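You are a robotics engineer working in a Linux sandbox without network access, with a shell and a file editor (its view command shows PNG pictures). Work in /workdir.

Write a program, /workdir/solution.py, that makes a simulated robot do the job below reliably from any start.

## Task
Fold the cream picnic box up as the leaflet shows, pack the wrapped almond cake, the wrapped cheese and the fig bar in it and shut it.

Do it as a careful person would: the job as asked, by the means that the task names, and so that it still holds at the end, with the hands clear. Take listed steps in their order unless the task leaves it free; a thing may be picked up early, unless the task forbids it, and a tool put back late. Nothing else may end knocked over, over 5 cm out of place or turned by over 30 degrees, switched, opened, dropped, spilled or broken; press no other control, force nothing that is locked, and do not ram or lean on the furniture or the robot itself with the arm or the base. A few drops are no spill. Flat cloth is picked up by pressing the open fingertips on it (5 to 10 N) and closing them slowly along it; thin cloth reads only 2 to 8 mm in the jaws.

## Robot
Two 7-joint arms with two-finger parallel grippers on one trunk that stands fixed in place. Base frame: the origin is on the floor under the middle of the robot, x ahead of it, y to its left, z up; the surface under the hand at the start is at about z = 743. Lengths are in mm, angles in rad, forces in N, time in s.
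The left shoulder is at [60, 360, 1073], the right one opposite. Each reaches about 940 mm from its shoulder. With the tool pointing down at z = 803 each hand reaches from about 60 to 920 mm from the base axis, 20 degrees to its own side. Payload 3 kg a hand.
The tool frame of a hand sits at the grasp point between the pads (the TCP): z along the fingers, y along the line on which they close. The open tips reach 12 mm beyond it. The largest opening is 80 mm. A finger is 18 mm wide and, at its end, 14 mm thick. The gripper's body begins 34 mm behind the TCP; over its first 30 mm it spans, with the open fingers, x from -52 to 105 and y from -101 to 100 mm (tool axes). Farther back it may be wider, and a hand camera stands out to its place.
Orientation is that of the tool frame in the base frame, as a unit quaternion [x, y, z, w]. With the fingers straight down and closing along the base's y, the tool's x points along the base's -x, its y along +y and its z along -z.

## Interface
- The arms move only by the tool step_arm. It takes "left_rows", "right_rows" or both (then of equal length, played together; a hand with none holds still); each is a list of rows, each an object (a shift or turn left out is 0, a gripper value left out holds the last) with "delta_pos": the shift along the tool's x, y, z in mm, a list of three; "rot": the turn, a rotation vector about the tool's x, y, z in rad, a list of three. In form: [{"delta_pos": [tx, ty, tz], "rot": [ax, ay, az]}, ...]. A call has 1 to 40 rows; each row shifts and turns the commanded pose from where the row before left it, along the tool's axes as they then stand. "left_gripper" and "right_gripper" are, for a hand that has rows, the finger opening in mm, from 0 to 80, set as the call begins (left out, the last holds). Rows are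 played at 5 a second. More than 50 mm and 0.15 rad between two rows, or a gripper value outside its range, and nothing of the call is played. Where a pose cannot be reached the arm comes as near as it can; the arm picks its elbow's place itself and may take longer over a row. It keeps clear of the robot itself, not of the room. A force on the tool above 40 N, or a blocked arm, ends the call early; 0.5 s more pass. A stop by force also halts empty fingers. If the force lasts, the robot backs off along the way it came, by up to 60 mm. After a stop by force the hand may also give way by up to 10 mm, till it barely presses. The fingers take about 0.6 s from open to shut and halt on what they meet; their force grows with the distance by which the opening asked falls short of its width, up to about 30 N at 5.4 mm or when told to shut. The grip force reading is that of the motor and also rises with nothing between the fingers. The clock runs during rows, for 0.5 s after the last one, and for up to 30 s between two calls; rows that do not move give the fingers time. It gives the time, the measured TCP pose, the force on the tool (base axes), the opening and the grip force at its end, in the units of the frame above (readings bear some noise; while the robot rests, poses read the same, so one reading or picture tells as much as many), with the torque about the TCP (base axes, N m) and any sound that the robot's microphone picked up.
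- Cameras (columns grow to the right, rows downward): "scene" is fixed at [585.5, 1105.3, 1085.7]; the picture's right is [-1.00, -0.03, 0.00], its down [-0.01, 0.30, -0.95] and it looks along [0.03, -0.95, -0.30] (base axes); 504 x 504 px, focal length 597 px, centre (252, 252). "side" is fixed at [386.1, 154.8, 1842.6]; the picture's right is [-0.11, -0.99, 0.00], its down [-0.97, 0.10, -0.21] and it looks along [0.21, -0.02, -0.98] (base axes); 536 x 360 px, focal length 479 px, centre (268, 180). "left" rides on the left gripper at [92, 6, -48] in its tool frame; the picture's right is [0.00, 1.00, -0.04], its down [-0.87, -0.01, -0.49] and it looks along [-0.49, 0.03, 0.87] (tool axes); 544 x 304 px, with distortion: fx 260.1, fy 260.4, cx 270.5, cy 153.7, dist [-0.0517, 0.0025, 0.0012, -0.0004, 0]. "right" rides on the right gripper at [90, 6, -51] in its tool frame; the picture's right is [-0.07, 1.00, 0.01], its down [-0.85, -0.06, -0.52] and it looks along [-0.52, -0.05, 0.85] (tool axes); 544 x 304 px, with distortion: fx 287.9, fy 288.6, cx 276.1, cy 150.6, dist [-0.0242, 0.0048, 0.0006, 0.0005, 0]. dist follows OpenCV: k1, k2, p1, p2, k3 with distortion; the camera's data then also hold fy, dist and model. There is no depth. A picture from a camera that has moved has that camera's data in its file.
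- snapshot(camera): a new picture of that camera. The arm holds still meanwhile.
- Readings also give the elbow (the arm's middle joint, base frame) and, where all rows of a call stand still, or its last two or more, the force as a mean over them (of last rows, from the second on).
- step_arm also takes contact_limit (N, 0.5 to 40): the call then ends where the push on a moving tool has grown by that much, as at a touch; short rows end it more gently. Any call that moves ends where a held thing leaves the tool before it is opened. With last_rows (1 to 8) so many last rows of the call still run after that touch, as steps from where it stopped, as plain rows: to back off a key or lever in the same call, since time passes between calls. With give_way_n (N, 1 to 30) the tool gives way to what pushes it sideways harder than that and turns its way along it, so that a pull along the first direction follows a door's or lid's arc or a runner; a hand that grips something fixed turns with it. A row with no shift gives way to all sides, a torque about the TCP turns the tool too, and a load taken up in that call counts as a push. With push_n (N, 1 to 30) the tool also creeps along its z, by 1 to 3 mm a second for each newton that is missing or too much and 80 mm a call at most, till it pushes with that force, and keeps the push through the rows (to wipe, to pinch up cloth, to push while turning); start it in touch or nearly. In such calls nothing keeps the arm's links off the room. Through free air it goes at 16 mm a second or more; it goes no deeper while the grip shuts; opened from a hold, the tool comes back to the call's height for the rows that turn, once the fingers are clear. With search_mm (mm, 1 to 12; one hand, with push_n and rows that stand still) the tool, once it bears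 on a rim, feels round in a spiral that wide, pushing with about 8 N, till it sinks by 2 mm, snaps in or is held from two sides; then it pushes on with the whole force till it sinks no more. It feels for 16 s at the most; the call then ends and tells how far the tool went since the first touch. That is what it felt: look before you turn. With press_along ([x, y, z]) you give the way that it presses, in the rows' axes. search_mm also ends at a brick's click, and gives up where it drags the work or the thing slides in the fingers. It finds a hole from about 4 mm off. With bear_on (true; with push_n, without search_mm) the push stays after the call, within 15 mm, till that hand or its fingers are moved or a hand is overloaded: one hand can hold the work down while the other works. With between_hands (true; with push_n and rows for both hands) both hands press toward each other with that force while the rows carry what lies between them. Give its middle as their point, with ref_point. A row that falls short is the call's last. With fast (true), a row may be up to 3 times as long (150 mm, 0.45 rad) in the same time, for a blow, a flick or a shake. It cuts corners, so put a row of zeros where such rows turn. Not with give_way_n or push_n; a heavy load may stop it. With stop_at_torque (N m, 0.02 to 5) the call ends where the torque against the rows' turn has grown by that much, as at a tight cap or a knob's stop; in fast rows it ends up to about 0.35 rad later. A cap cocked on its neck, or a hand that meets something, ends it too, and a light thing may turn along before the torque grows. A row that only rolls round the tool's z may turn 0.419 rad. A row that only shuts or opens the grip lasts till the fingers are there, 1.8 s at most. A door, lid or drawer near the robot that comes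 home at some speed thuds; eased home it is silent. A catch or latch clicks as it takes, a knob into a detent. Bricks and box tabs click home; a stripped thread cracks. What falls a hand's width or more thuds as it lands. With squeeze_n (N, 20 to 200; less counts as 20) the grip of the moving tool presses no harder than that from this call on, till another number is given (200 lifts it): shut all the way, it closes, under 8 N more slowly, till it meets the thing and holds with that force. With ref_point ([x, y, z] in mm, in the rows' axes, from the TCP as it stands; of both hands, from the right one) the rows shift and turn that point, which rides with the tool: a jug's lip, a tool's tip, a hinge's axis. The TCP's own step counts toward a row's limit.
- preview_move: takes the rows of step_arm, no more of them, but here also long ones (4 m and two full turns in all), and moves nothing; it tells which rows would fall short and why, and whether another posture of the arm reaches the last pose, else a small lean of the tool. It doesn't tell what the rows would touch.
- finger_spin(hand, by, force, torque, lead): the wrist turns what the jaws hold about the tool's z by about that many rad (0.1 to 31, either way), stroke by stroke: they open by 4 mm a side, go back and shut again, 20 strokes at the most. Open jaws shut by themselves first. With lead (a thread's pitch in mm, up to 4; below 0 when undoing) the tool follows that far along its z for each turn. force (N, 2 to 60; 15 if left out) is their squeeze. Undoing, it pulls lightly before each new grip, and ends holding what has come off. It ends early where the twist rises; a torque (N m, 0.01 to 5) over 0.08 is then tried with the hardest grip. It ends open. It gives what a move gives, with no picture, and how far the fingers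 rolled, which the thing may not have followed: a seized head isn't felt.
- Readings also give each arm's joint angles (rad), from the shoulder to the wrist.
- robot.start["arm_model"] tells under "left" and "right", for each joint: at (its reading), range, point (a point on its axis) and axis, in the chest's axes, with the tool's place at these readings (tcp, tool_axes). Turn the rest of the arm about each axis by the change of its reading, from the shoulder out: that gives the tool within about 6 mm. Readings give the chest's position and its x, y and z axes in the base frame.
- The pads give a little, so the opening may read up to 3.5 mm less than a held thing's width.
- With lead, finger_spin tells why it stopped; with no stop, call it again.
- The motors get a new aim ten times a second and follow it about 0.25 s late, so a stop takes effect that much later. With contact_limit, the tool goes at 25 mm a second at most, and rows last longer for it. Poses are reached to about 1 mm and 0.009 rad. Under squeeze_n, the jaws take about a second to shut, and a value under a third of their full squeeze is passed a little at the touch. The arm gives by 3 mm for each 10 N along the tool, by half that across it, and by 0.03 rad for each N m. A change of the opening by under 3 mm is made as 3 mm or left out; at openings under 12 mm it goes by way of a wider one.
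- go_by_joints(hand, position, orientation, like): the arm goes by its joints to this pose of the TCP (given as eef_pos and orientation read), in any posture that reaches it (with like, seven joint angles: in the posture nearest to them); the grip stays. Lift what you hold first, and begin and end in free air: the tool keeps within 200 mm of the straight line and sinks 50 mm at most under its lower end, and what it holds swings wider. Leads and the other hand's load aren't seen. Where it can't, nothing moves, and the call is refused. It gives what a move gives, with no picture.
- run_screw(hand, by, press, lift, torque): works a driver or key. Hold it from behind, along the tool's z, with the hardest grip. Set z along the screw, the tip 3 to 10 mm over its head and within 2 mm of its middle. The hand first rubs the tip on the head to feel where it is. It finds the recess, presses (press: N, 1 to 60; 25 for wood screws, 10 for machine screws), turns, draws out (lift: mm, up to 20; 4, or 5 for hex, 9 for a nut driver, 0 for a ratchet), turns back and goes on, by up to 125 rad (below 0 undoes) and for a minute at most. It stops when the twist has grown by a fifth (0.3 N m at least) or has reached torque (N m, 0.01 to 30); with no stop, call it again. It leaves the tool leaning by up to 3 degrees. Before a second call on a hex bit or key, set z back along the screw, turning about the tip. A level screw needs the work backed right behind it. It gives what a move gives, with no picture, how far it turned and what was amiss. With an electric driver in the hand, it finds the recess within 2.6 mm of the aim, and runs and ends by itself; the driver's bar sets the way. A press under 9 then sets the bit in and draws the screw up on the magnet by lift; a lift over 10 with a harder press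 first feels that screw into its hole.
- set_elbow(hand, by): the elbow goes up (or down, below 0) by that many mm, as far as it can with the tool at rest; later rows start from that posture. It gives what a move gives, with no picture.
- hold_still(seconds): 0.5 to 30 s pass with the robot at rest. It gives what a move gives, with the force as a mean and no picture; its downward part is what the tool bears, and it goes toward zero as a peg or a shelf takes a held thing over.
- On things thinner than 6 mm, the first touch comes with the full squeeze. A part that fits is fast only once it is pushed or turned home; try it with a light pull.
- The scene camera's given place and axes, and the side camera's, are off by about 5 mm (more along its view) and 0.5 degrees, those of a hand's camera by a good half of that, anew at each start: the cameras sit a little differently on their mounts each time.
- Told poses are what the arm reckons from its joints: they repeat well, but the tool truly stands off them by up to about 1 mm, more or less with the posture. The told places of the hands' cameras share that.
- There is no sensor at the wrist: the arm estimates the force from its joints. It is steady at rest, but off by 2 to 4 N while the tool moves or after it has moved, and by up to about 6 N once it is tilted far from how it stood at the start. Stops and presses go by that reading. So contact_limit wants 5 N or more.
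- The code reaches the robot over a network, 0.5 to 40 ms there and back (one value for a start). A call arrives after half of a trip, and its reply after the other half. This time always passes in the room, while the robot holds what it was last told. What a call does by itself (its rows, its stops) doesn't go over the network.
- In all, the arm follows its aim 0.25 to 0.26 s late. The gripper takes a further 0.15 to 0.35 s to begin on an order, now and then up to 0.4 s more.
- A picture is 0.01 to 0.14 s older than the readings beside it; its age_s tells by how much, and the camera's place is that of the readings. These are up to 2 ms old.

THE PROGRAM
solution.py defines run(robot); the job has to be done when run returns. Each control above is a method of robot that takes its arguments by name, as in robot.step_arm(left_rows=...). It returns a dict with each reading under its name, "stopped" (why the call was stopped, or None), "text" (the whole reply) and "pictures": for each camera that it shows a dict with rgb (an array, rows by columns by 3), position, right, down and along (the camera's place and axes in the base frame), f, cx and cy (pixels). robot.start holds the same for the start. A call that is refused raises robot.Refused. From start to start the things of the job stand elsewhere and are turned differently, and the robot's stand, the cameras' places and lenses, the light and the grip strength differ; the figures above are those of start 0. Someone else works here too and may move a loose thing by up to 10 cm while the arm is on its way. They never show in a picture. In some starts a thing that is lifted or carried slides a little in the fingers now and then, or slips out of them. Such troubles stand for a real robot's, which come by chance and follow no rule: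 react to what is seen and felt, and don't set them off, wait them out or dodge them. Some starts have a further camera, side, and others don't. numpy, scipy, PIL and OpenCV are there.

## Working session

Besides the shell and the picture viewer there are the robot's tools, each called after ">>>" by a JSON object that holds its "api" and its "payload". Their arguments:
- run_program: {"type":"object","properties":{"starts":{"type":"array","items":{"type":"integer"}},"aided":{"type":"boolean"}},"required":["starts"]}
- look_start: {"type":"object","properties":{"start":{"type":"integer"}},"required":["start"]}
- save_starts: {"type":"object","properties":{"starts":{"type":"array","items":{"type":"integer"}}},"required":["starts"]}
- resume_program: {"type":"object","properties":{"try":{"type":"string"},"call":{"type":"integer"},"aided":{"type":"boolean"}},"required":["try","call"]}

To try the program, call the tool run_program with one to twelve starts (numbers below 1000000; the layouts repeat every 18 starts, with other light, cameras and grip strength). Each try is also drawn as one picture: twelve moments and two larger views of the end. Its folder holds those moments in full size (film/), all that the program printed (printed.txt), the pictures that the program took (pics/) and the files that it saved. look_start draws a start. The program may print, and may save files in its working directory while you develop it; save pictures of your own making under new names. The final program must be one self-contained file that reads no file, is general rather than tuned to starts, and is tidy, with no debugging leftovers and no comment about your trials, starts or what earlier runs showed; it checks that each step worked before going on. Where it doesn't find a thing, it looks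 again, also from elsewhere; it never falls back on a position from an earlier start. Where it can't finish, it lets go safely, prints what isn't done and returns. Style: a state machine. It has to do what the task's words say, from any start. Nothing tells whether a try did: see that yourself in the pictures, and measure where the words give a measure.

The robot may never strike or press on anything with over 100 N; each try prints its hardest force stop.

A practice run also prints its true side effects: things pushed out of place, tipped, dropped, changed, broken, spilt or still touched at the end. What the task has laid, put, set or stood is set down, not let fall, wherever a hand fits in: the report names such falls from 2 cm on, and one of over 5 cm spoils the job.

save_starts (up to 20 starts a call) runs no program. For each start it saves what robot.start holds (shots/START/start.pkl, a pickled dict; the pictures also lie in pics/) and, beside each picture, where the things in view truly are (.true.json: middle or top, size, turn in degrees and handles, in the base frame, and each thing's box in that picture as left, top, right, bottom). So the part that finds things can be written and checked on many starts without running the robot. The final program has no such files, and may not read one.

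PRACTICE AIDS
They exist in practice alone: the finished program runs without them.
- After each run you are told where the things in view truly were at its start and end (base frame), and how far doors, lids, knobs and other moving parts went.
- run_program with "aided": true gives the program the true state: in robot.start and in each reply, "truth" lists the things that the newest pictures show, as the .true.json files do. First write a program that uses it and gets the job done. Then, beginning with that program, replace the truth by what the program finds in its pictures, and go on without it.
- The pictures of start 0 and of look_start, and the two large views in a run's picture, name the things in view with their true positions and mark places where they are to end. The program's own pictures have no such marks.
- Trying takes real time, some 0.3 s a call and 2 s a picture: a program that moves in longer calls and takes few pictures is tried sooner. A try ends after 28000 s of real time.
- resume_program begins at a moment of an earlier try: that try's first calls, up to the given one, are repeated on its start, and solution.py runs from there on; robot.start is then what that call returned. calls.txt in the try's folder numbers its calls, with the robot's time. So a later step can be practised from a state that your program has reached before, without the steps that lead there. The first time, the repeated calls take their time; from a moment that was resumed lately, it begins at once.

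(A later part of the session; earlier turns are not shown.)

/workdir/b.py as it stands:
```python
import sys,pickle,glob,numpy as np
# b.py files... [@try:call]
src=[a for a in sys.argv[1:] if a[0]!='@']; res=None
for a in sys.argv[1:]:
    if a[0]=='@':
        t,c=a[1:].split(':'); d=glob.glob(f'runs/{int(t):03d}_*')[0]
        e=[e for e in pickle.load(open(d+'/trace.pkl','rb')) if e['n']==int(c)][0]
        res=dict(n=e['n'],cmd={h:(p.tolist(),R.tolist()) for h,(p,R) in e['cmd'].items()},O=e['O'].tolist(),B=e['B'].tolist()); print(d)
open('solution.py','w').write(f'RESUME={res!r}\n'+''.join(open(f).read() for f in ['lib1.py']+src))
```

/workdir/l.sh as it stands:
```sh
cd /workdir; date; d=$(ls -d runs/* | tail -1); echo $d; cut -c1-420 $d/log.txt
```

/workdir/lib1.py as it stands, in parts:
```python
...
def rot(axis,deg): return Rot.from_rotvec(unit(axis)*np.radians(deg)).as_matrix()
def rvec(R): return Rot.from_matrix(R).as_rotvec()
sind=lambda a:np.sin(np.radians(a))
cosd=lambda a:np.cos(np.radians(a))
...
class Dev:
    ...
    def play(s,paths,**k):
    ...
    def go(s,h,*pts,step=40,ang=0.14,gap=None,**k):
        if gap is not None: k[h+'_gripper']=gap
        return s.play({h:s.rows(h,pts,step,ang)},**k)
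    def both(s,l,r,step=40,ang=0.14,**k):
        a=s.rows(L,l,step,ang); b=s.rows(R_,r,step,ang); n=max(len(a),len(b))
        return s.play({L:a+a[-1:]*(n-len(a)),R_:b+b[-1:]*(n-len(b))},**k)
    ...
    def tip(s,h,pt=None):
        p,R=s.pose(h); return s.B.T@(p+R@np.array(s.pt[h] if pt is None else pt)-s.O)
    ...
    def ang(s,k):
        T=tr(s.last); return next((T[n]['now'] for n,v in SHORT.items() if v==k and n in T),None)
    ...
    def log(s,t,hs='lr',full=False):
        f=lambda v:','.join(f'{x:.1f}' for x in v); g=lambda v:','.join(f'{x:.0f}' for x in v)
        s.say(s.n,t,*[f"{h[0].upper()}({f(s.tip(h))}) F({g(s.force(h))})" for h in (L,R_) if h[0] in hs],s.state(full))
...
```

View /workdir/runs/023_start12/film.png

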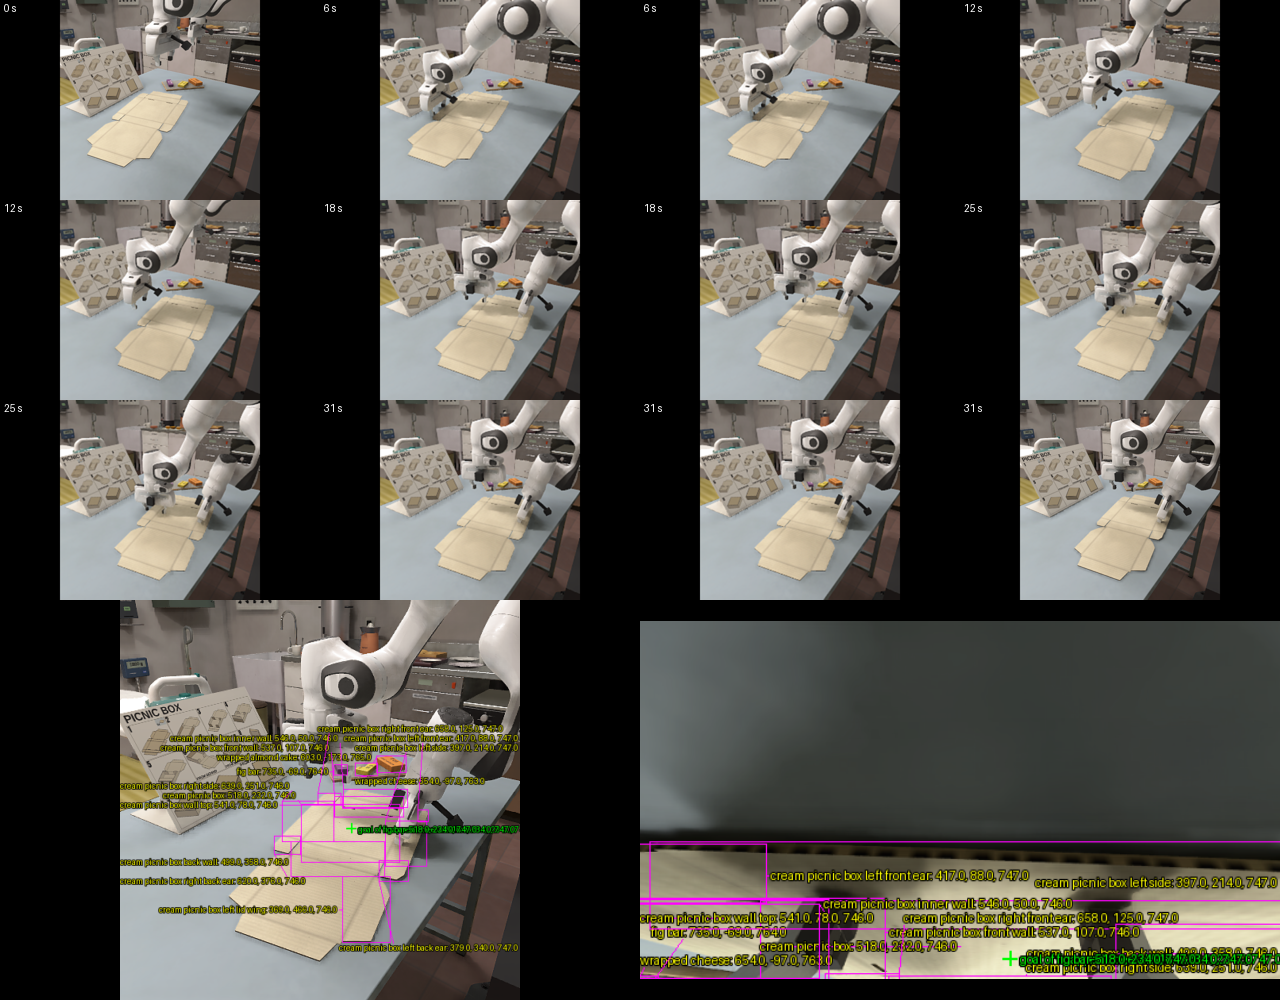

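```bash
cd /workdir
cat > s2.py <<'EOF'
def sides(A):
    P=A.P; A.pt={L:(8.6,0,12),R_:(-8.6,0,12)}; y=20; z0={L:0,R_:0}
    def Q(h,x,z,t=-2.5):
        sg=1 if h==L else -1
        return P(sg*x,y,z+z0[h],rot(Y,sg*t),A.pt[h])
    def sym(*pts,**k): A.both([Q(L,*p) for p in pts],[Q(R_,*p) for p in pts],**k)
    A.go(L,Q(L,156,160),Q(L,156,60),gap=80); A.go(R_,Q(R_,156,120),Q(R_,156,60),gap=80)
    sym((153,25),(153,12),(153,5)); sym((153,-2),step=2); A.log('table')
    for h in z0: z0[h]=A.tip(h)[2]
    sym((153,0.6),(145,0.6),step=1.5); A.log('edge')
    sym((145,6),step=1.5); A.log('lift')
    O,B=A.O.copy(),A.B; w=np.degrees(rvec(B)[2]); n=int(max(np.linalg.norm(O[:2]-(530,240))/10,abs(w-5)/2))+1; l=[];r=[]
    for u in np.linspace(0,1,n+1)[1:]:
        A.O[:2]=O[:2]+u*((530,240)-O[:2]); A.B=rot(Z,w+u*(5-w)); l.append(Q(L,145,6)); r.append(Q(R_,145,6))
    A.play({L:l,R_:r}); A.log('carried')
    for x in (143,141,139.5):
        sym((x,6),step=1); A.log(f'squeeze{x}')
    arc=lambda a,r=43:(96.5+r*cosd(a),0.6+r*sind(a))
    for b in (20,35,50):
        sym(*[arc(a) for a in range(b-12,b+1,3)]); A.log(f'arc{b}')
    sym(arc(42,45),arc(34,48),arc(26,51),arc(22,56),step=3); A.log('rel')
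    sym((155,6,5),step=6); A.log('low')
    arc=lambda a,r=50:(97+r*cosd(a),r*sind(a)-14,5)
    for b in (45,65,85):
        sym(*[arc(a) for a in range(b-15,b+1,5)],step=5); A.log(f'push{b}')
    sym((130,36,5),step=5); A.log('rel')
    for x in (92,86,82,78,74):
        sym((x,40,8),step=5); A.log(f'push{x}'); sym((115,40,8),step=5); A.log('rel','')
        if A.ang('L')>86: break
def main(A,P):
    sides(A)
EOF
python3 b.py s2.py
```

```text
(no output)
```

>>> {"api": "run_program", "payload": {"starts": [12], "aided": true}}

```text
start 12: the program ran to its end; ended at 54 s after 29 calls; force stops 0; side effects: none; picture: runs/025_start12/film.png
truly, at the start (base frame, mm): cream picnic box middle [651.0, 251.0, 745.0], turned 10.0 degrees; wrapped almond cake middle [603.0, -173.0, 765.0], turned -34.0 degrees; cream picnic box inside top [651.0, 253.0, 747.0], turned 10.0 degrees; wrapped cheese middle [654.0, -97.0, 763.0], turned -88.0 degrees; fig bar middle [735.0, -69.0, 764.0], turned 129.0 degrees; cream picnic box left side middle [531.0, 231.0, 745.0], turned to 0.0 degrees (shut 90.0, open 0.0); picnic serving board middle [671.0, -119.0, 749.0], turned 133.0 degrees; cream picnic box left back ear middle [510.0, 356.0, 745.0], turned to 0.0 degrees (shut 90.0, open 0.0); cream picnic box back wall middle [630.0, 377.0, 745.0], turned to -0.0 degrees (shut 90.0, open 0.0); cream picnic box left front ear middle [552.0, 105.0, 745.0], turned to -0.0 degrees (shut 90.0, open 0.0); cream picnic box front wall middle [672.0, 126.0, 745.0], turned to -0.0 degrees (shut 90.0, open 0.0); cream picnic box left lid wing middle [498.0, 482.0, 745.0], turned to 0.0 degrees (shut 90.0, open 0.0); cream picnic box right side middle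 [772.0, 272.0, 745.0], turned to 0.0 degrees (shut 90.0, open 0.0); cream picnic box lid middle [610.0, 497.0, 745.0], turned to 0.0 degrees (shut 90.0, open 0.0); cream picnic box right back ear middle [750.0, 397.0, 745.0], turned to 0.0 degrees (shut 90.0, open 0.0); cream picnic box wall top middle [677.0, 97.0, 745.0], turned to -0.0 degrees (shut 90.0, open 0.0)
truly, at the end (base frame, mm): cream picnic box middle [531.0, 242.0, 745.0], turned 5.0 degrees; wrapped almond cake middle [603.0, -173.0, 765.0], turned -34.0 degrees; cream picnic box inside top [531.0, 243.0, 747.0], turned 5.0 degrees; wrapped cheese middle [654.0, -97.0, 763.0], turned -88.0 degrees; fig bar middle [735.0, -69.0, 764.0], turned 129.0 degrees; cream picnic box right side middle [653.0, 253.0, 745.0], turned to -0.1 degrees (shut 90.0, open 0.0); cream picnic box left side middle [409.0, 231.0, 745.0], turned to 0.6 degrees (shut 90.0, open 0.0); cream picnic box left back ear middle [398.0, 357.0, 745.0], turned to 0.2 degrees (shut 90.0, open 0.0); cream picnic box right back ear middle [641.0, 379.0, 745.0], turned to 0.2 degrees (shut 90.0, open 0.0); cream picnic box right front ear middle [664.0, 126.0, 745.0], turned to -0.0 degrees (shut 90.0, open 0.0); cream picnic box left front ear middle [421.0, 104.0, 745.0], turned to -0.0 degrees (shut 90.0, open 0.0); cream picnic box back wall middle [519.0, 368.0, 745.0], turned to 0.0 degrees (shut 90.0, open 0.0); cream picnic box front wall middle [542.0, 115.0, 745.0], turned to 0.0 degrees (shut 90.0, open 0.0); cream picnic box wall top middle [545.0, 86.0, 745.0], turned to -0.0 degrees (shut 90.0, open 0.0); cream picnic box left lid wing middle [396.0, 483.0, 745.0], turned to 0.0 degrees (shut 90.0, open 0.0); cream picnic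 box right lid wing middle [620.0, 503.0, 745.0], turned to 0.1 degrees (shut 90.0, open 0.0)
truly, parts that move: cream picnic box left side turns from 90 (shut) to 0 (open) degrees: 0 at the start, 0 to 0.6 on the way, 0.6 at the end; cream picnic box left back ear turns from 90 (shut) to 0 (open) degrees: 0 at the start, 0 to 0.2 on the way, 0.2 at the end; cream picnic box back wall turns from 90 (shut) to 0 (open) degrees: -0 at the start, -1.1 to -0 on the way, 0 at the end; cream picnic box left front ear turns from 90 (shut) to 0 (open) degrees: -0 at the start, -0 to -0 on the way, -0 at the end; cream picnic box front wall turns from 90 (shut) to 0 (open) degrees: -0 at the start, -0 to -0 on the way, 0 at the end; cream picnic box left lid wing turns from 90 (shut) to 0 (open) degrees: 0 at the start, 0 to 0 on the way, 0 at the end; cream picnic box right side turns from 90 (shut) to 0 (open) degrees: 0 at the start, -0.1 to 1 on the way, -0.1 at the end; cream picnic box lid turns from 90 (shut) to 0 (open) degrees: 0 at the start, 0 to 0 on the way, 0 at the end
```

```bash
cd /workdir && sh l.sh
```

```text
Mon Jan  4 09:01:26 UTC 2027
runs/025_start12
  TEXT 2 right hand out of reach, approached as far as the arm can: row 13 (row 13: the arm would meet the other arm; short by 9.0 mm and 0.0 rad)
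4 table L(153.1,19.8,-0.3) F(-0,-0,5) R(-153.4,20.6,0.7) F(-2,-2,6) box=[651,251,745]/10/0
5 edge L(147.0,20.4,2.0) F(5,1,1) R(-147.5,20.9,1.3) F(-6,-1,1) box=[651,251,746]/10/0
6 lift L(146.7,20.5,6.7) F(4,2,0) R(-147.6,21.0,5.7) F(-5,-1,-2) B=-1 box=[650,251,750]/9/0
7 carried L(146.5,20.3,6.6) F(3,-0,0) R(-147.8,19.6,6.4) F(-4,-1,-2) box=[530,240,750]/5/0
8 squeeze143 L(146.8,20.4,7.9) F(7,0,1) R(-147.8,20.0,5.2) F(-8,-2,-2) 
9 squeeze141 L(146.0,21.1,8.3) F(11,0,1) R(-148.3,20.5,4.7) F(-12,-2,-2) box=[529,241,750]/5/1
10 squeeze139.5 L(145.9,21.1,8.5) F(14,1,1) R(-148.1,21.1,3.5) F(-15,-2,-2) R=1 box=[529,241,749]/5/1
11 arc20 L(136.7,20.3,15.2) F(-0,-0,2) R(-138.3,20.3,15.9) F(-0,-0,-1) L=1 R=0 B=0 box=[531,242,745]/5/0
12 arc35 L(132.0,19.5,25.0) F(-1,0,0) R(-132.2,19.8,25.6) F(-1,-1,-1) 
13 arc50 L(124.1,20.1,33.2) F(-0,-2,1) R(-124.4,20.1,34.3) F(-1,-0,-1) 
14 rel L(148.3,20.0,21.9) F(-1,-0,3) R(-148.6,20.1,22.5) F(1,-0,-0) 
15 low L(154.8,19.9,5.6) F(-0,-1,0) R(-155.4,19.7,7.0) F(1,-1,1) 
16 push45 L(132.8,19.7,21.0) F(-1,0,0) R(-132.9,19.9,22.0) F(-0,0,-2) 
17 push65 L(118.0,20.0,31.5) F(0,-1,-0) R(-118.4,19.8,32.6) F(-1,0,0) 
18 push85 L(101.1,20.2,35.9) F(-0,0,-0) R(-101.0,19.7,35.9) F(-1,-0,-1) 
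19 rel L(129.9,20.2,34.9) F(-0,-1,1) R(-130.2,20.2,36.4) F(0,-1,-0) 
20 push92 L(91.9,20.4,40.1) F(1,-1,0) R(-92.2,20.3,39.9) F(-1,-1,-1) 
21 rel 
22 push86 L(86.4,20.3,39.2) F(1,-1,-1) R(-86.8,20.2,39.9) F(-1,0,-1) 
23 rel 
24 push82 L(82.2,20.3,39.2) F(-1,0,1) R(-82.4,19.8,40.0) F(-1,-0,-1) 
25 rel 
26 push78 L(78.6,19.9,40.3) F(-1,-0,-0) R(-78.5,20.1,40.7) F(-2,-1,-1) 
27 rel 
28 push74 L(74.6,19.7,39.3) F(-0,-1,1) R(-74.1,20.5,41.1) F(-1,0,0) 
29 rel 
```

```bash
cd /workdir && ls && cat lib1.py && cat s2.py && cat b.py && cat l.sh
```

```text
b.py
cam.py
kin.py
l.sh
lib0.py
lib1.py
ortho_all.py
pics
runs
s1.py
s2.py
shots
solution.py
start0
t1.py
t10.py
t11.py
t2.py
t3.py
t4.py
t5.py
t6.py
t7.py
t8.py
t9.py
truth.py
v
import numpy as np, cv2, pickle
from scipy.spatial.transform import Rotation as Rot
def unit(v):
    v=np.asarray(v,float); return v/np.linalg.norm(v)
def rot(axis,deg): return Rot.from_rotvec(unit(axis)*np.radians(deg)).as_matrix()
def rvec(R): return Rot.from_matrix(R).as_rotvec()
sind=lambda a:np.sin(np.radians(a))
cosd=lambda a:np.cos(np.radians(a))
X,Y,Z=np.eye(3); I3=np.eye(3)
DOWN=np.diag([-1.,1.,-1.]); L,R_='left','right'; TIP=(0,0,12)
SHORT={'left side':'L','right side':'R','left front ear':'LF','right front ear':'RF','left back ear':'LB','right back ear':'RB','front wall':'F','wall top':'T','inner wall':'I','back wall':'B','lid':'Lid','left lid wing':'LW','right lid wing':'RW','lid flap':'Fl'}
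def tr(r): return {t['name'].replace('cream picnic box ',''):t for t in r.get('truth',[])}
class Quit(Exception): pass
class Dev:
    strict=True
    def __init__(s,robot):
        np.set_printoptions(precision=1,suppress=True,linewidth=200)
        s.r=robot; s.last=dict(robot.start); s.cmd={}; s.sync(); s.n=0; s.shorts=0; s.trace=[]
        s.f=open('log.txt','w'); s.pt={L:TIP,R_:TIP}; s.shown={}; s.O=np.zeros(3); s.B=I3; s.pics=[]
        if RESUME:
            s.n=RESUME['n']; s.cmd={h:(np.array(p),np.array(R)) for h,(p,R) in RESUME['cmd'].items()}; s.O=np.array(RESUME['O']); s.B=np.array(RESUME['B'])
        if 'cream picnic box' not in tr(s.last): s.look()
        if not RESUME:
            s.O[2]=tr(s.last)['cream picnic box']['centre'][2]-1.7; s.fine()
    def call(s,name,**k):
        s.last={**s.last,'stopped':None,**getattr(s.r,name)(**k)}; s.n+=1
        t=s.last.get('text','')
        for ln in t.split('\n'):
            if any(w in ln for w in ('click','thud','crack','sound','short','heard')): s.say('  TEXT',s.n,ln[:260])
        if 'short by' in t and name=='step_arm':
            s.shorts+=1
            for h in (L,R_):
                if h+'_rows' in k: s.cmd[h]=s.pose(h)
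        if s.last['stopped']: s.say('  STOP',s.last['stopped'][:90]); s.sync()
        s.trace.append(dict(n=s.n,cmd=dict(s.cmd),O=s.O.copy(),B=s.B.copy(),last={k:v for k,v in s.last.items() if k!='pictures'}))
        if s.shorts>3 or s.last['stopped'] and s.strict: raise Quit
        return s.last
    def end(s):
        pickle.dump(s.trace,open('trace.pkl','wb'))
        if s.pics: pickle.dump(s.pics,open('shots.pkl','wb'))
    def pose(s,h): return np.array(s.last[h+'_eef_pos'],float),Rot.from_quat(s.last[h+'_orientation']).as_matrix()
    def sync(s):
        for h in (L,R_): s.cmd[h]=s.pose(h)
    def play(s,paths,**k):
        n=len(next(iter(paths.values())))
        for a in range(0,n,40):
            args=dict(k)
            for h,P in paths.items():
                rows=[]; p0,R0=s.cmd[h]
                for p,R in P[a:a+40]:
                    rows.append({'delta_pos':(R0.T@(p-p0)).tolist(),'rot':rvec(R0.T@R).tolist()}); p0,R0=p,R
                args[h+'_rows']=rows; s.cmd[h]=(p0,R0)
            if s.call('step_arm',**args)['stopped']: return False
        return True
    def rows(s,h,pts,step,ang):
        p0,R0=s.cmd[h]; out=[]
        for p,R in pts:
            rv=rvec(R0.T@R); n=max(1,int(np.ceil(np.linalg.norm(p-p0)/step)),int(np.ceil(np.linalg.norm(rv)/ang)))
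            out+=[(p0+(p-p0)*i/n,R0@Rot.from_rotvec(rv*i/n).as_matrix()) for i in range(1,n+1)]; p0,R0=p,R
        return out
    def go(s,h,*pts,step=40,ang=0.14,gap=None,**k):
        if gap is not None: k[h+'_gripper']=gap
        return s.play({h:s.rows(h,pts,step,ang)},**k)
    def both(s,l,r,step=40,ang=0.14,**k):
        a=s.rows(L,l,step,ang); b=s.rows(R_,r,step,ang); n=max(len(a),len(b))
        return s.play({L:a+a[-1:]*(n-len(a)),R_:b+b[-1:]*(n-len(b))},**k)
    def P(s,x,y,z,R=I3,pt=TIP):
        R=s.B@R@DOWN; return s.O+s.B@np.array([x,y,z])-R@np.array(pt),R
    def tip(s,h,pt=None):
        p,R=s.pose(h); return s.B.T@(p+R@np.array(s.pt[h] if pt is None else pt)-s.O)
    def force(s,h): return s.B.T@s.last[h+'_ft_force']
    def ang(s,k):
        T=tr(s.last); return next((T[n]['now'] for n,v in SHORT.items() if v==k and n in T),None)
    def state(s,full=False):
        T=tr(s.last); o=[]
        d={v:f"{T[k]['now']:.0f}".replace('-0','0') for k,v in SHORT.items() if k in T}
        b=T.get('cream picnic box')
        if b: d['box']=f"{[int(x) for x in b['centre']]}/{b['yaw']:.0f}/{b['tilt']}".replace(' ','')
        for k,v in d.items():
            if v!=s.shown.get(k,'0') or (full and v!='0'): o.append(k+'='+v)
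            s.shown[k]=v
        return ' '.join(o)
    def log(s,t,hs='lr',full=False):
        f=lambda v:','.join(f'{x:.1f}' for x in v); g=lambda v:','.join(f'{x:.0f}' for x in v)
        s.say(s.n,t,*[f"{h[0].upper()}({f(s.tip(h))}) F({g(s.force(h))})" for h in (L,R_) if h[0] in hs],s.state(full))
    def say(s,*a): print(*a,file=s.f,flush=True)
    def off(s,h,d):
        p,R=s.cmd[h]; return p+s.B@np.array(d,float),R
    def grip(s,h,gap,**k): s.play({h:[s.cmd[h]]},**{h+'_gripper':gap},**k)
    def look(s,c='scene',keep=False):
        s.call('snapshot',camera=c)
        if keep: s.pics.append(dict(s.last['pictures'][c],truth=tr(s.last),n=s.n,cam=c))
    def fine(s):
        T=tr(s.last); M={'left side':(-96.5,0),'right side':(96.5,0),'front wall':(0,-101.6),'back wall':(0,101.5)}
        m=[(0,0)]+[v for k,v in M.items() if k in T]; w=[T['cream picnic box']['centre'][:2]]+[T[k]['pivot'][:2] for k in M if k in T]
        m=np.array(m)@[1,1j]; w=np.array(w)@[1,1j]; y=T['cream picnic box']['yaw']
        if len(m)>2:
            d=(np.degrees(np.angle(np.sum((w-w.mean())*np.conj(m-m.mean()))))-y+180)%360-180; y+=np.clip(d,-.5,.5)
        o=w.mean()-np.exp(1j*np.radians(y))*m.mean(); s.O[:2]=o.real,o.imag; s.B=rot(Z,y)
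def run(robot):
    A=Dev(robot)
    try: main(A,A.P)
    except Quit: A.log('quit')
    finally: A.end()
def sides(A):
    P=A.P; A.pt={L:(8.6,0,12),R_:(-8.6,0,12)}; y=20; z0={L:0,R_:0}
    def Q(h,x,z,t=-2.5):
        sg=1 if h==L else -1
        return P(sg*x,y,z+z0[h],rot(Y,sg*t),A.pt[h])
    def sym(*pts,**k): A.both([Q(L,*p) for p in pts],[Q(R_,*p) for p in pts],**k)
    A.go(L,Q(L,156,160),Q(L,156,60),gap=80); A.go(R_,Q(R_,156,120),Q(R_,156,60),gap=80)
    sym((153,25),(153,12),(153,5)); sym((153,-2),step=2); A.log('table')
    for h in z0: z0[h]=A.tip(h)[2]
    sym((153,0.6),(145,0.6),step=1.5); A.log('edge')
    sym((145,6),step=1.5); A.log('lift')
    O,B=A.O.copy(),A.B; w=np.degrees(rvec(B)[2]); n=int(max(np.linalg.norm(O[:2]-(530,240))/10,abs(w-5)/2))+1; l=[];r=[]
    for u in np.linspace(0,1,n+1)[1:]:
        A.O[:2]=O[:2]+u*((530,240)-O[:2]); A.B=rot(Z,w+u*(5-w)); l.append(Q(L,145,6)); r.append(Q(R_,145,6))
    A.play({L:l,R_:r}); A.log('carried')
    for x in (143,141,139.5):
        sym((x,6),step=1); A.log(f'squeeze{x}')
    arc=lambda a,r=43:(96.5+r*cosd(a),0.6+r*sind(a))
    for b in (20,35,50):
        sym(*[arc(a) for a in range(b-12,b+1,3)]); A.log(f'arc{b}')
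    sym(arc(42,45),arc(34,48),arc(26,51),arc(22,56),step=3); A.log('rel')
    sym((155,6,5),step=6); A.log('low')
    arc=lambda a,r=50:(97+r*cosd(a),r*sind(a)-14,5)
    for b in (45,65,85):
        sym(*[arc(a) for a in range(b-15,b+1,5)],step=5); A.log(f'push{b}')
    sym((130,36,5),step=5); A.log('rel')
    for x in (92,86,82,78,74):
        sym((x,40,8),step=5); A.log(f'push{x}'); sym((115,40,8),step=5); A.log('rel','')
        if A.ang('L')>86: break
def main(A,P):
    sides(A)
import sys,pickle,glob,numpy as np
# b.py files... [@try:call]
src=[a for a in sys.argv[1:] if a[0]!='@']; res=None
for a in sys.argv[1:]:
    if a[0]=='@':
        t,c=a[1:].split(':'); d=glob.glob(f'runs/{int(t):03d}_*')[0]
        e=[e for e in pickle.load(open(d+'/trace.pkl','rb')) if e['n']==int(c)][0]
        res=dict(n=e['n'],cmd={h:(p.tolist(),R.tolist()) for h,(p,R) in e['cmd'].items()},O=e['O'].tolist(),B=e['B'].tolist()); print(d)
open('solution.py','w').write(f'RESUME={res!r}\n'+''.join(open(f).read() for f in ['lib1.py']+src))
cd /workdir; date; d=$(ls -d runs/* | tail -1); echo $d; cut -c1-420 $d/log.txt
```

View /workdir/start0/pics/000_side.png

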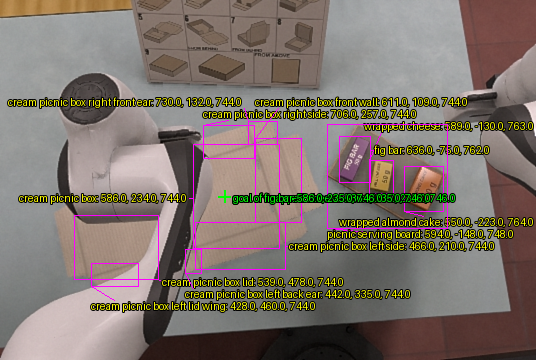

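View /workdir/start0/pics/000_scene.png

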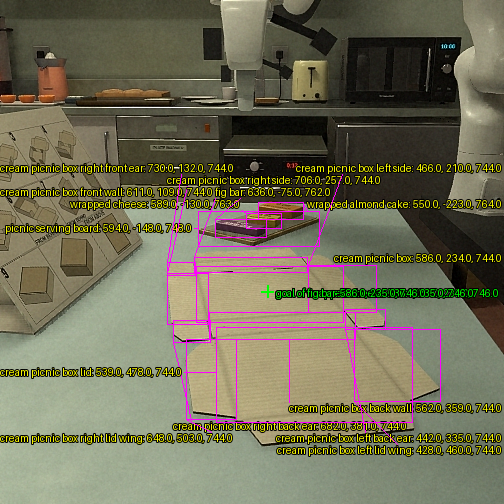

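```bash
cd /workdir && cat > s3.py <<'EOF'
def sides(A):
    P=A.P; A.pt={L:(8.6,0,12),R_:(-8.6,0,12)}; z0={L:0,R_:0}
    def Q(h,x,z,t=-2.5,yaw=0,roll=0,fy=0,up=0):
        sg=1 if h==L else -1
        return P(sg*x,fy,z+z0[h],rot(Z,sg*yaw)@rot(Y,sg*t)@rot(X,roll),(sg*8.6,fy,12-up))
    def sym(*pts,**k): A.both([Q(L,*p) for p in pts],[Q(R_,*p) for p in pts],**k)
    A.go(L,Q(L,156,160),Q(L,156,60),gap=80); A.go(R_,Q(R_,180,120),Q(R_,156,60),gap=80)
    sym((153,25),(153,12),(153,5)); sym((153,-2),step=2); A.log('table')
    for h in z0: z0[h]=A.tip(h)[2]
    sym((153,0.5),(145,0.5),step=1.5); A.log('edge')
    sym((145,6),step=1.5); A.log('lift')
    O,B=A.O.copy(),A.B; w=np.degrees(rvec(B)[2]); n=int(max(np.linalg.norm(O[:2]-(530,240))/10,abs(w-5)/2))+1; l=[];r=[]
    for u in np.linspace(0,1,n+1)[1:]:
        A.O[:2]=O[:2]+u*((530,240)-O[:2]); A.B=rot(Z,w+u*(5-w)); l.append(Q(L,145,6)); r.append(Q(R_,145,6))
    A.play({L:l,R_:r}); A.log('carried')
    sym((145,6,-2.5,3,0,53),(145,20,-2.5,3,8,53),step=4,ang=.04); A.log('rolled')
    sym((145,20,-2.5,0,8,53),(145,23,-2.5,-3,8,-53,18),step=4,ang=.03); A.log('swapped')
    sym((145,23,-2.5,-3,0,-53,18),(145,23,-2.5,0,0,-53,18),(145,22,-8,0,0,0,18),step=4,ang=.04); A.log('level')
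    for x in (141,139,137):
        sym((x,22,-8,0,0,0,18),step=1); A.log(f'squeeze{x}')
        if A.ang('L')>12: break
    arc=lambda a:(96.5+51.5*cosd(a)+1.5*sind(a)-2.5/sind(a),1.5+51.5*sind(a)-1.5*cosd(a),min(0,-8+(a-20)/3),0,0,0,18)
    for b in (40,60,80):
        sym(*[arc(a) for a in range(b-16,b+1,4)]); A.log(f'arc{b}')
    sym((135,45,0,0,0,0,18),step=5); A.log('rel')
    sym((135,30,0),(110,36,4),(100,40,6),step=5); A.log('push100')
    for x in (86,82,78,74):
        sym((x,40,8),step=5); A.log(f'push{x}'); sym((115,40,8),step=5); A.log('rel','')
        if A.ang('L')>85: break
def main(A,P):
    sides(A)
EOF
python3 b.py s3.py
```

```text
(no output)
```

>>> {"api": "run_program", "payload": {"starts": [12], "aided": true}}

```text
start 12: the program ran to its end; ended at 28 s after 15 calls; force stops 1, the hardest at 40 N; side effects: wj box right side is still touched; wj box left side is still touched; picture: runs/026_start12/film.png
truly, at the start (base frame, mm): cream picnic box middle [651.0, 251.0, 745.0], turned 10.0 degrees; wrapped almond cake middle [603.0, -173.0, 765.0], turned -34.0 degrees; cream picnic box inside top [651.0, 253.0, 747.0], turned 10.0 degrees; wrapped cheese middle [654.0, -97.0, 763.0], turned -88.0 degrees; fig bar middle [735.0, -69.0, 764.0], turned 129.0 degrees; cream picnic box left side middle [531.0, 231.0, 745.0], turned to 0.0 degrees (shut 90.0, open 0.0); picnic serving board middle [671.0, -119.0, 749.0], turned 133.0 degrees; cream picnic box left back ear middle [510.0, 356.0, 745.0], turned to 0.0 degrees (shut 90.0, open 0.0); cream picnic box back wall middle [630.0, 377.0, 745.0], turned to -0.0 degrees (shut 90.0, open 0.0); cream picnic box left front ear middle [552.0, 105.0, 745.0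], turned to -0.0 degrees (shut 90.0, open 0.0); cream picnic box front wall middle [672.0, 126.0, 745.0], turned to -0.0 degrees (shut 90.0, open 0.0); cream picnic box left lid wing middle [498.0, 482.0, 745.0], turned to 0.0 degrees (shut 90.0, open 0.0); cream picnic box right side middle [772.0, 272.0, 745.0], turned to 0.0 degrees (shut 90.0, open 0.0); cream picnic box lid middle [610.0, 497.0, 745.0], turned to 0.0 degrees (shut 90.0, open 0.0); cream picnic box right back ear middle [750.0, 397.0, 745.0], turned to 0.0 degrees (shut 90.0, open 0.0); cream picnic box wall top middle [677.0, 97.0, 745.0], turned to -0.0 degrees (shut 90.0, open 0.0)
truly, at the end (base frame, mm): cream picnic box middle [533.0, 243.0, 748.0], turned 5.0 degrees; wrapped almond cake middle [603.0, -173.0, 765.0], turned -34.0 degrees; cream picnic box inside top [532.0, 244.0, 750.0], turned 5.0 degrees; wrapped cheese middle [654.0, -97.0, 763.0], turned -88.0 degrees; fig bar middle [735.0, -69.0, 764.0], turned 129.0 degrees; cream picnic box right side middle [648.0, 252.0, 765.0], turned to 42.4 degrees (shut 90.0, open 0.0); cream picnic box left side middle [414.0, 232.0, 762.0], turned to 28.3 degrees (shut 90.0, open 0.0); cream picnic box left back ear middle [404.0, 358.0, 763.0], turned to 1.4 degrees (shut 90.0, open 0.0); cream picnic box right back ear middle [636.0, 379.0, 765.0], turned to 1.4 degrees (shut 90.0, open 0.0); cream picnic box right front ear middle [659.0, 125.0, 764.0], turned to -0.0 degrees (shut 90.0, open 0.0); cream picnic box left front ear middle [425.0, 105.0, 761.0], turned to 0.0 degrees (shut 90.0, open 0.0); cream picnic box front wall middle [544.0, 116.0, 748.0], turned to 0.1 degrees (shut 90.0, open 0.0); cream picnic box back wall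 middle [522.0, 369.0, 748.0], turned to -0.6 degrees (shut 90.0, open 0.0); cream picnic box wall top middle [546.0, 87.0, 748.0], turned to -0.0 degrees (shut 90.0, open 0.0); cream picnic box inner wall middle [548.0, 59.0, 748.0], turned to -0.0 degrees (shut 90.0, open 0.0); cream picnic box left lid wing middle [399.0, 485.0, 748.0], turned to 0.6 degrees (shut 90.0, open 0.0)
truly, parts that move: cream picnic box left side turns from 90 (shut) to 0 (open) degrees: 0 at the start, 0 to 28.3 on the way, 28.3 at the end; cream picnic box left back ear turns from 90 (shut) to 0 (open) degrees: 0 at the start, 0 to 2.6 on the way, 1.4 at the end; cream picnic box back wall turns from 90 (shut) to 0 (open) degrees: -0 at the start, -2.6 to 3.2 on the way, -0.6 at the end; cream picnic box left front ear turns from 90 (shut) to 0 (open) degrees: -0 at the start, -0 to -0 on the way, 0 at the end; cream picnic box front wall turns from 90 (shut) to 0 (open) degrees: -0 at the start, -0 to 0.1 on the way, 0.1 at the end; cream picnic box left lid wing turns from 90 (shut) to 0 (open) degrees: 0 at the start, 0 to 0.6 on the way, 0.6 at the end; cream picnic box right side turns from 90 (shut) to 0 (open) degrees: 0 at the start, 0 to 42.4 on the way, 42.4 at the end; cream picnic box lid turns from 90 (shut) to 0 (open) degrees: 0 at the start, 0 to 0 on the way, 0 at the end
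```

```bash
sh /workdir/l.sh
```

```text
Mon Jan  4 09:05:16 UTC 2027
runs/026_start12
4 table L(153.0,-0.3,-0.3) F(-1,-0,4) R(-152.3,-0.1,0.7) F(-1,-2,5) box=[651,251,745]/10/0
5 edge L(146.9,0.3,1.6) F(6,1,0) R(-147.5,0.6,1.7) F(-8,-2,2) box=[651,252,746]/9/0
6 lift L(146.9,0.2,7.4) F(5,1,1) R(-147.6,-0.1,6.3) F(-5,-0,-2) B=-1 box=[651,252,751]/9/0
7 carried L(147.5,0.8,6.6) F(5,1,-0) R(-146.8,-0.9,6.6) F(-3,-0,-1) box=[530,240,750]/5/0
8 rolled L(150.2,1.3,13.4) F(3,-1,0) R(-149.2,0.6,13.8) F(-4,-1,-2) B=-3 box=[530,241,761]/5/4
9 swapped L(150.1,1.9,12.9) F(3,-2,0) R(-149.2,1.1,13.4) F(-2,0,-1) B=0 box=[531,242,756]/5/2
10 level L(148.7,-0.5,3.8) F(-1,-0,2) R(-147.9,-0.6,5.4) F(-1,-1,-1) LB=1 B=1 box=[530,240,753]/5/3
11 squeeze141 L(148.4,0.8,5.8) F(7,2,1) R(-147.5,0.2,3.7) F(-9,-2,0) LB=2 B=2 box=[530,241,753]/5/3
12 squeeze139 L(147.6,1.2,6.6) F(12,2,0) R(-148.0,0.6,3.8) F(-14,-2,-0) R=1 box=[530,242,753]/5/3
13 squeeze137 L(146.6,1.2,7.4) F(18,0,3) R(-148.8,0.5,3.2) F(-17,-2,0) R=2 LB=3 box=[529,241,753]/5/3
14 arc40 L(143.9,2.7,20.3) F(23,3,4) R(-146.0,1.4,13.3) F(-25,-2,-2) L=12 R=22 LB=2 RB=2 B=3 box=[530,242,751]/5/3
  STOP stopped in row 5 (right hand): the force on the tool passed its limit at 40 N (the reading
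15 quit L(138.1,2.3,30.9) F(4,-0,1) R(-139.1,2.6,24.7) F(-5,-1,-0) L=28 R=42 LB=1 RB=1 B=-1 LW=1 box=[532,243,748]/5/1
```

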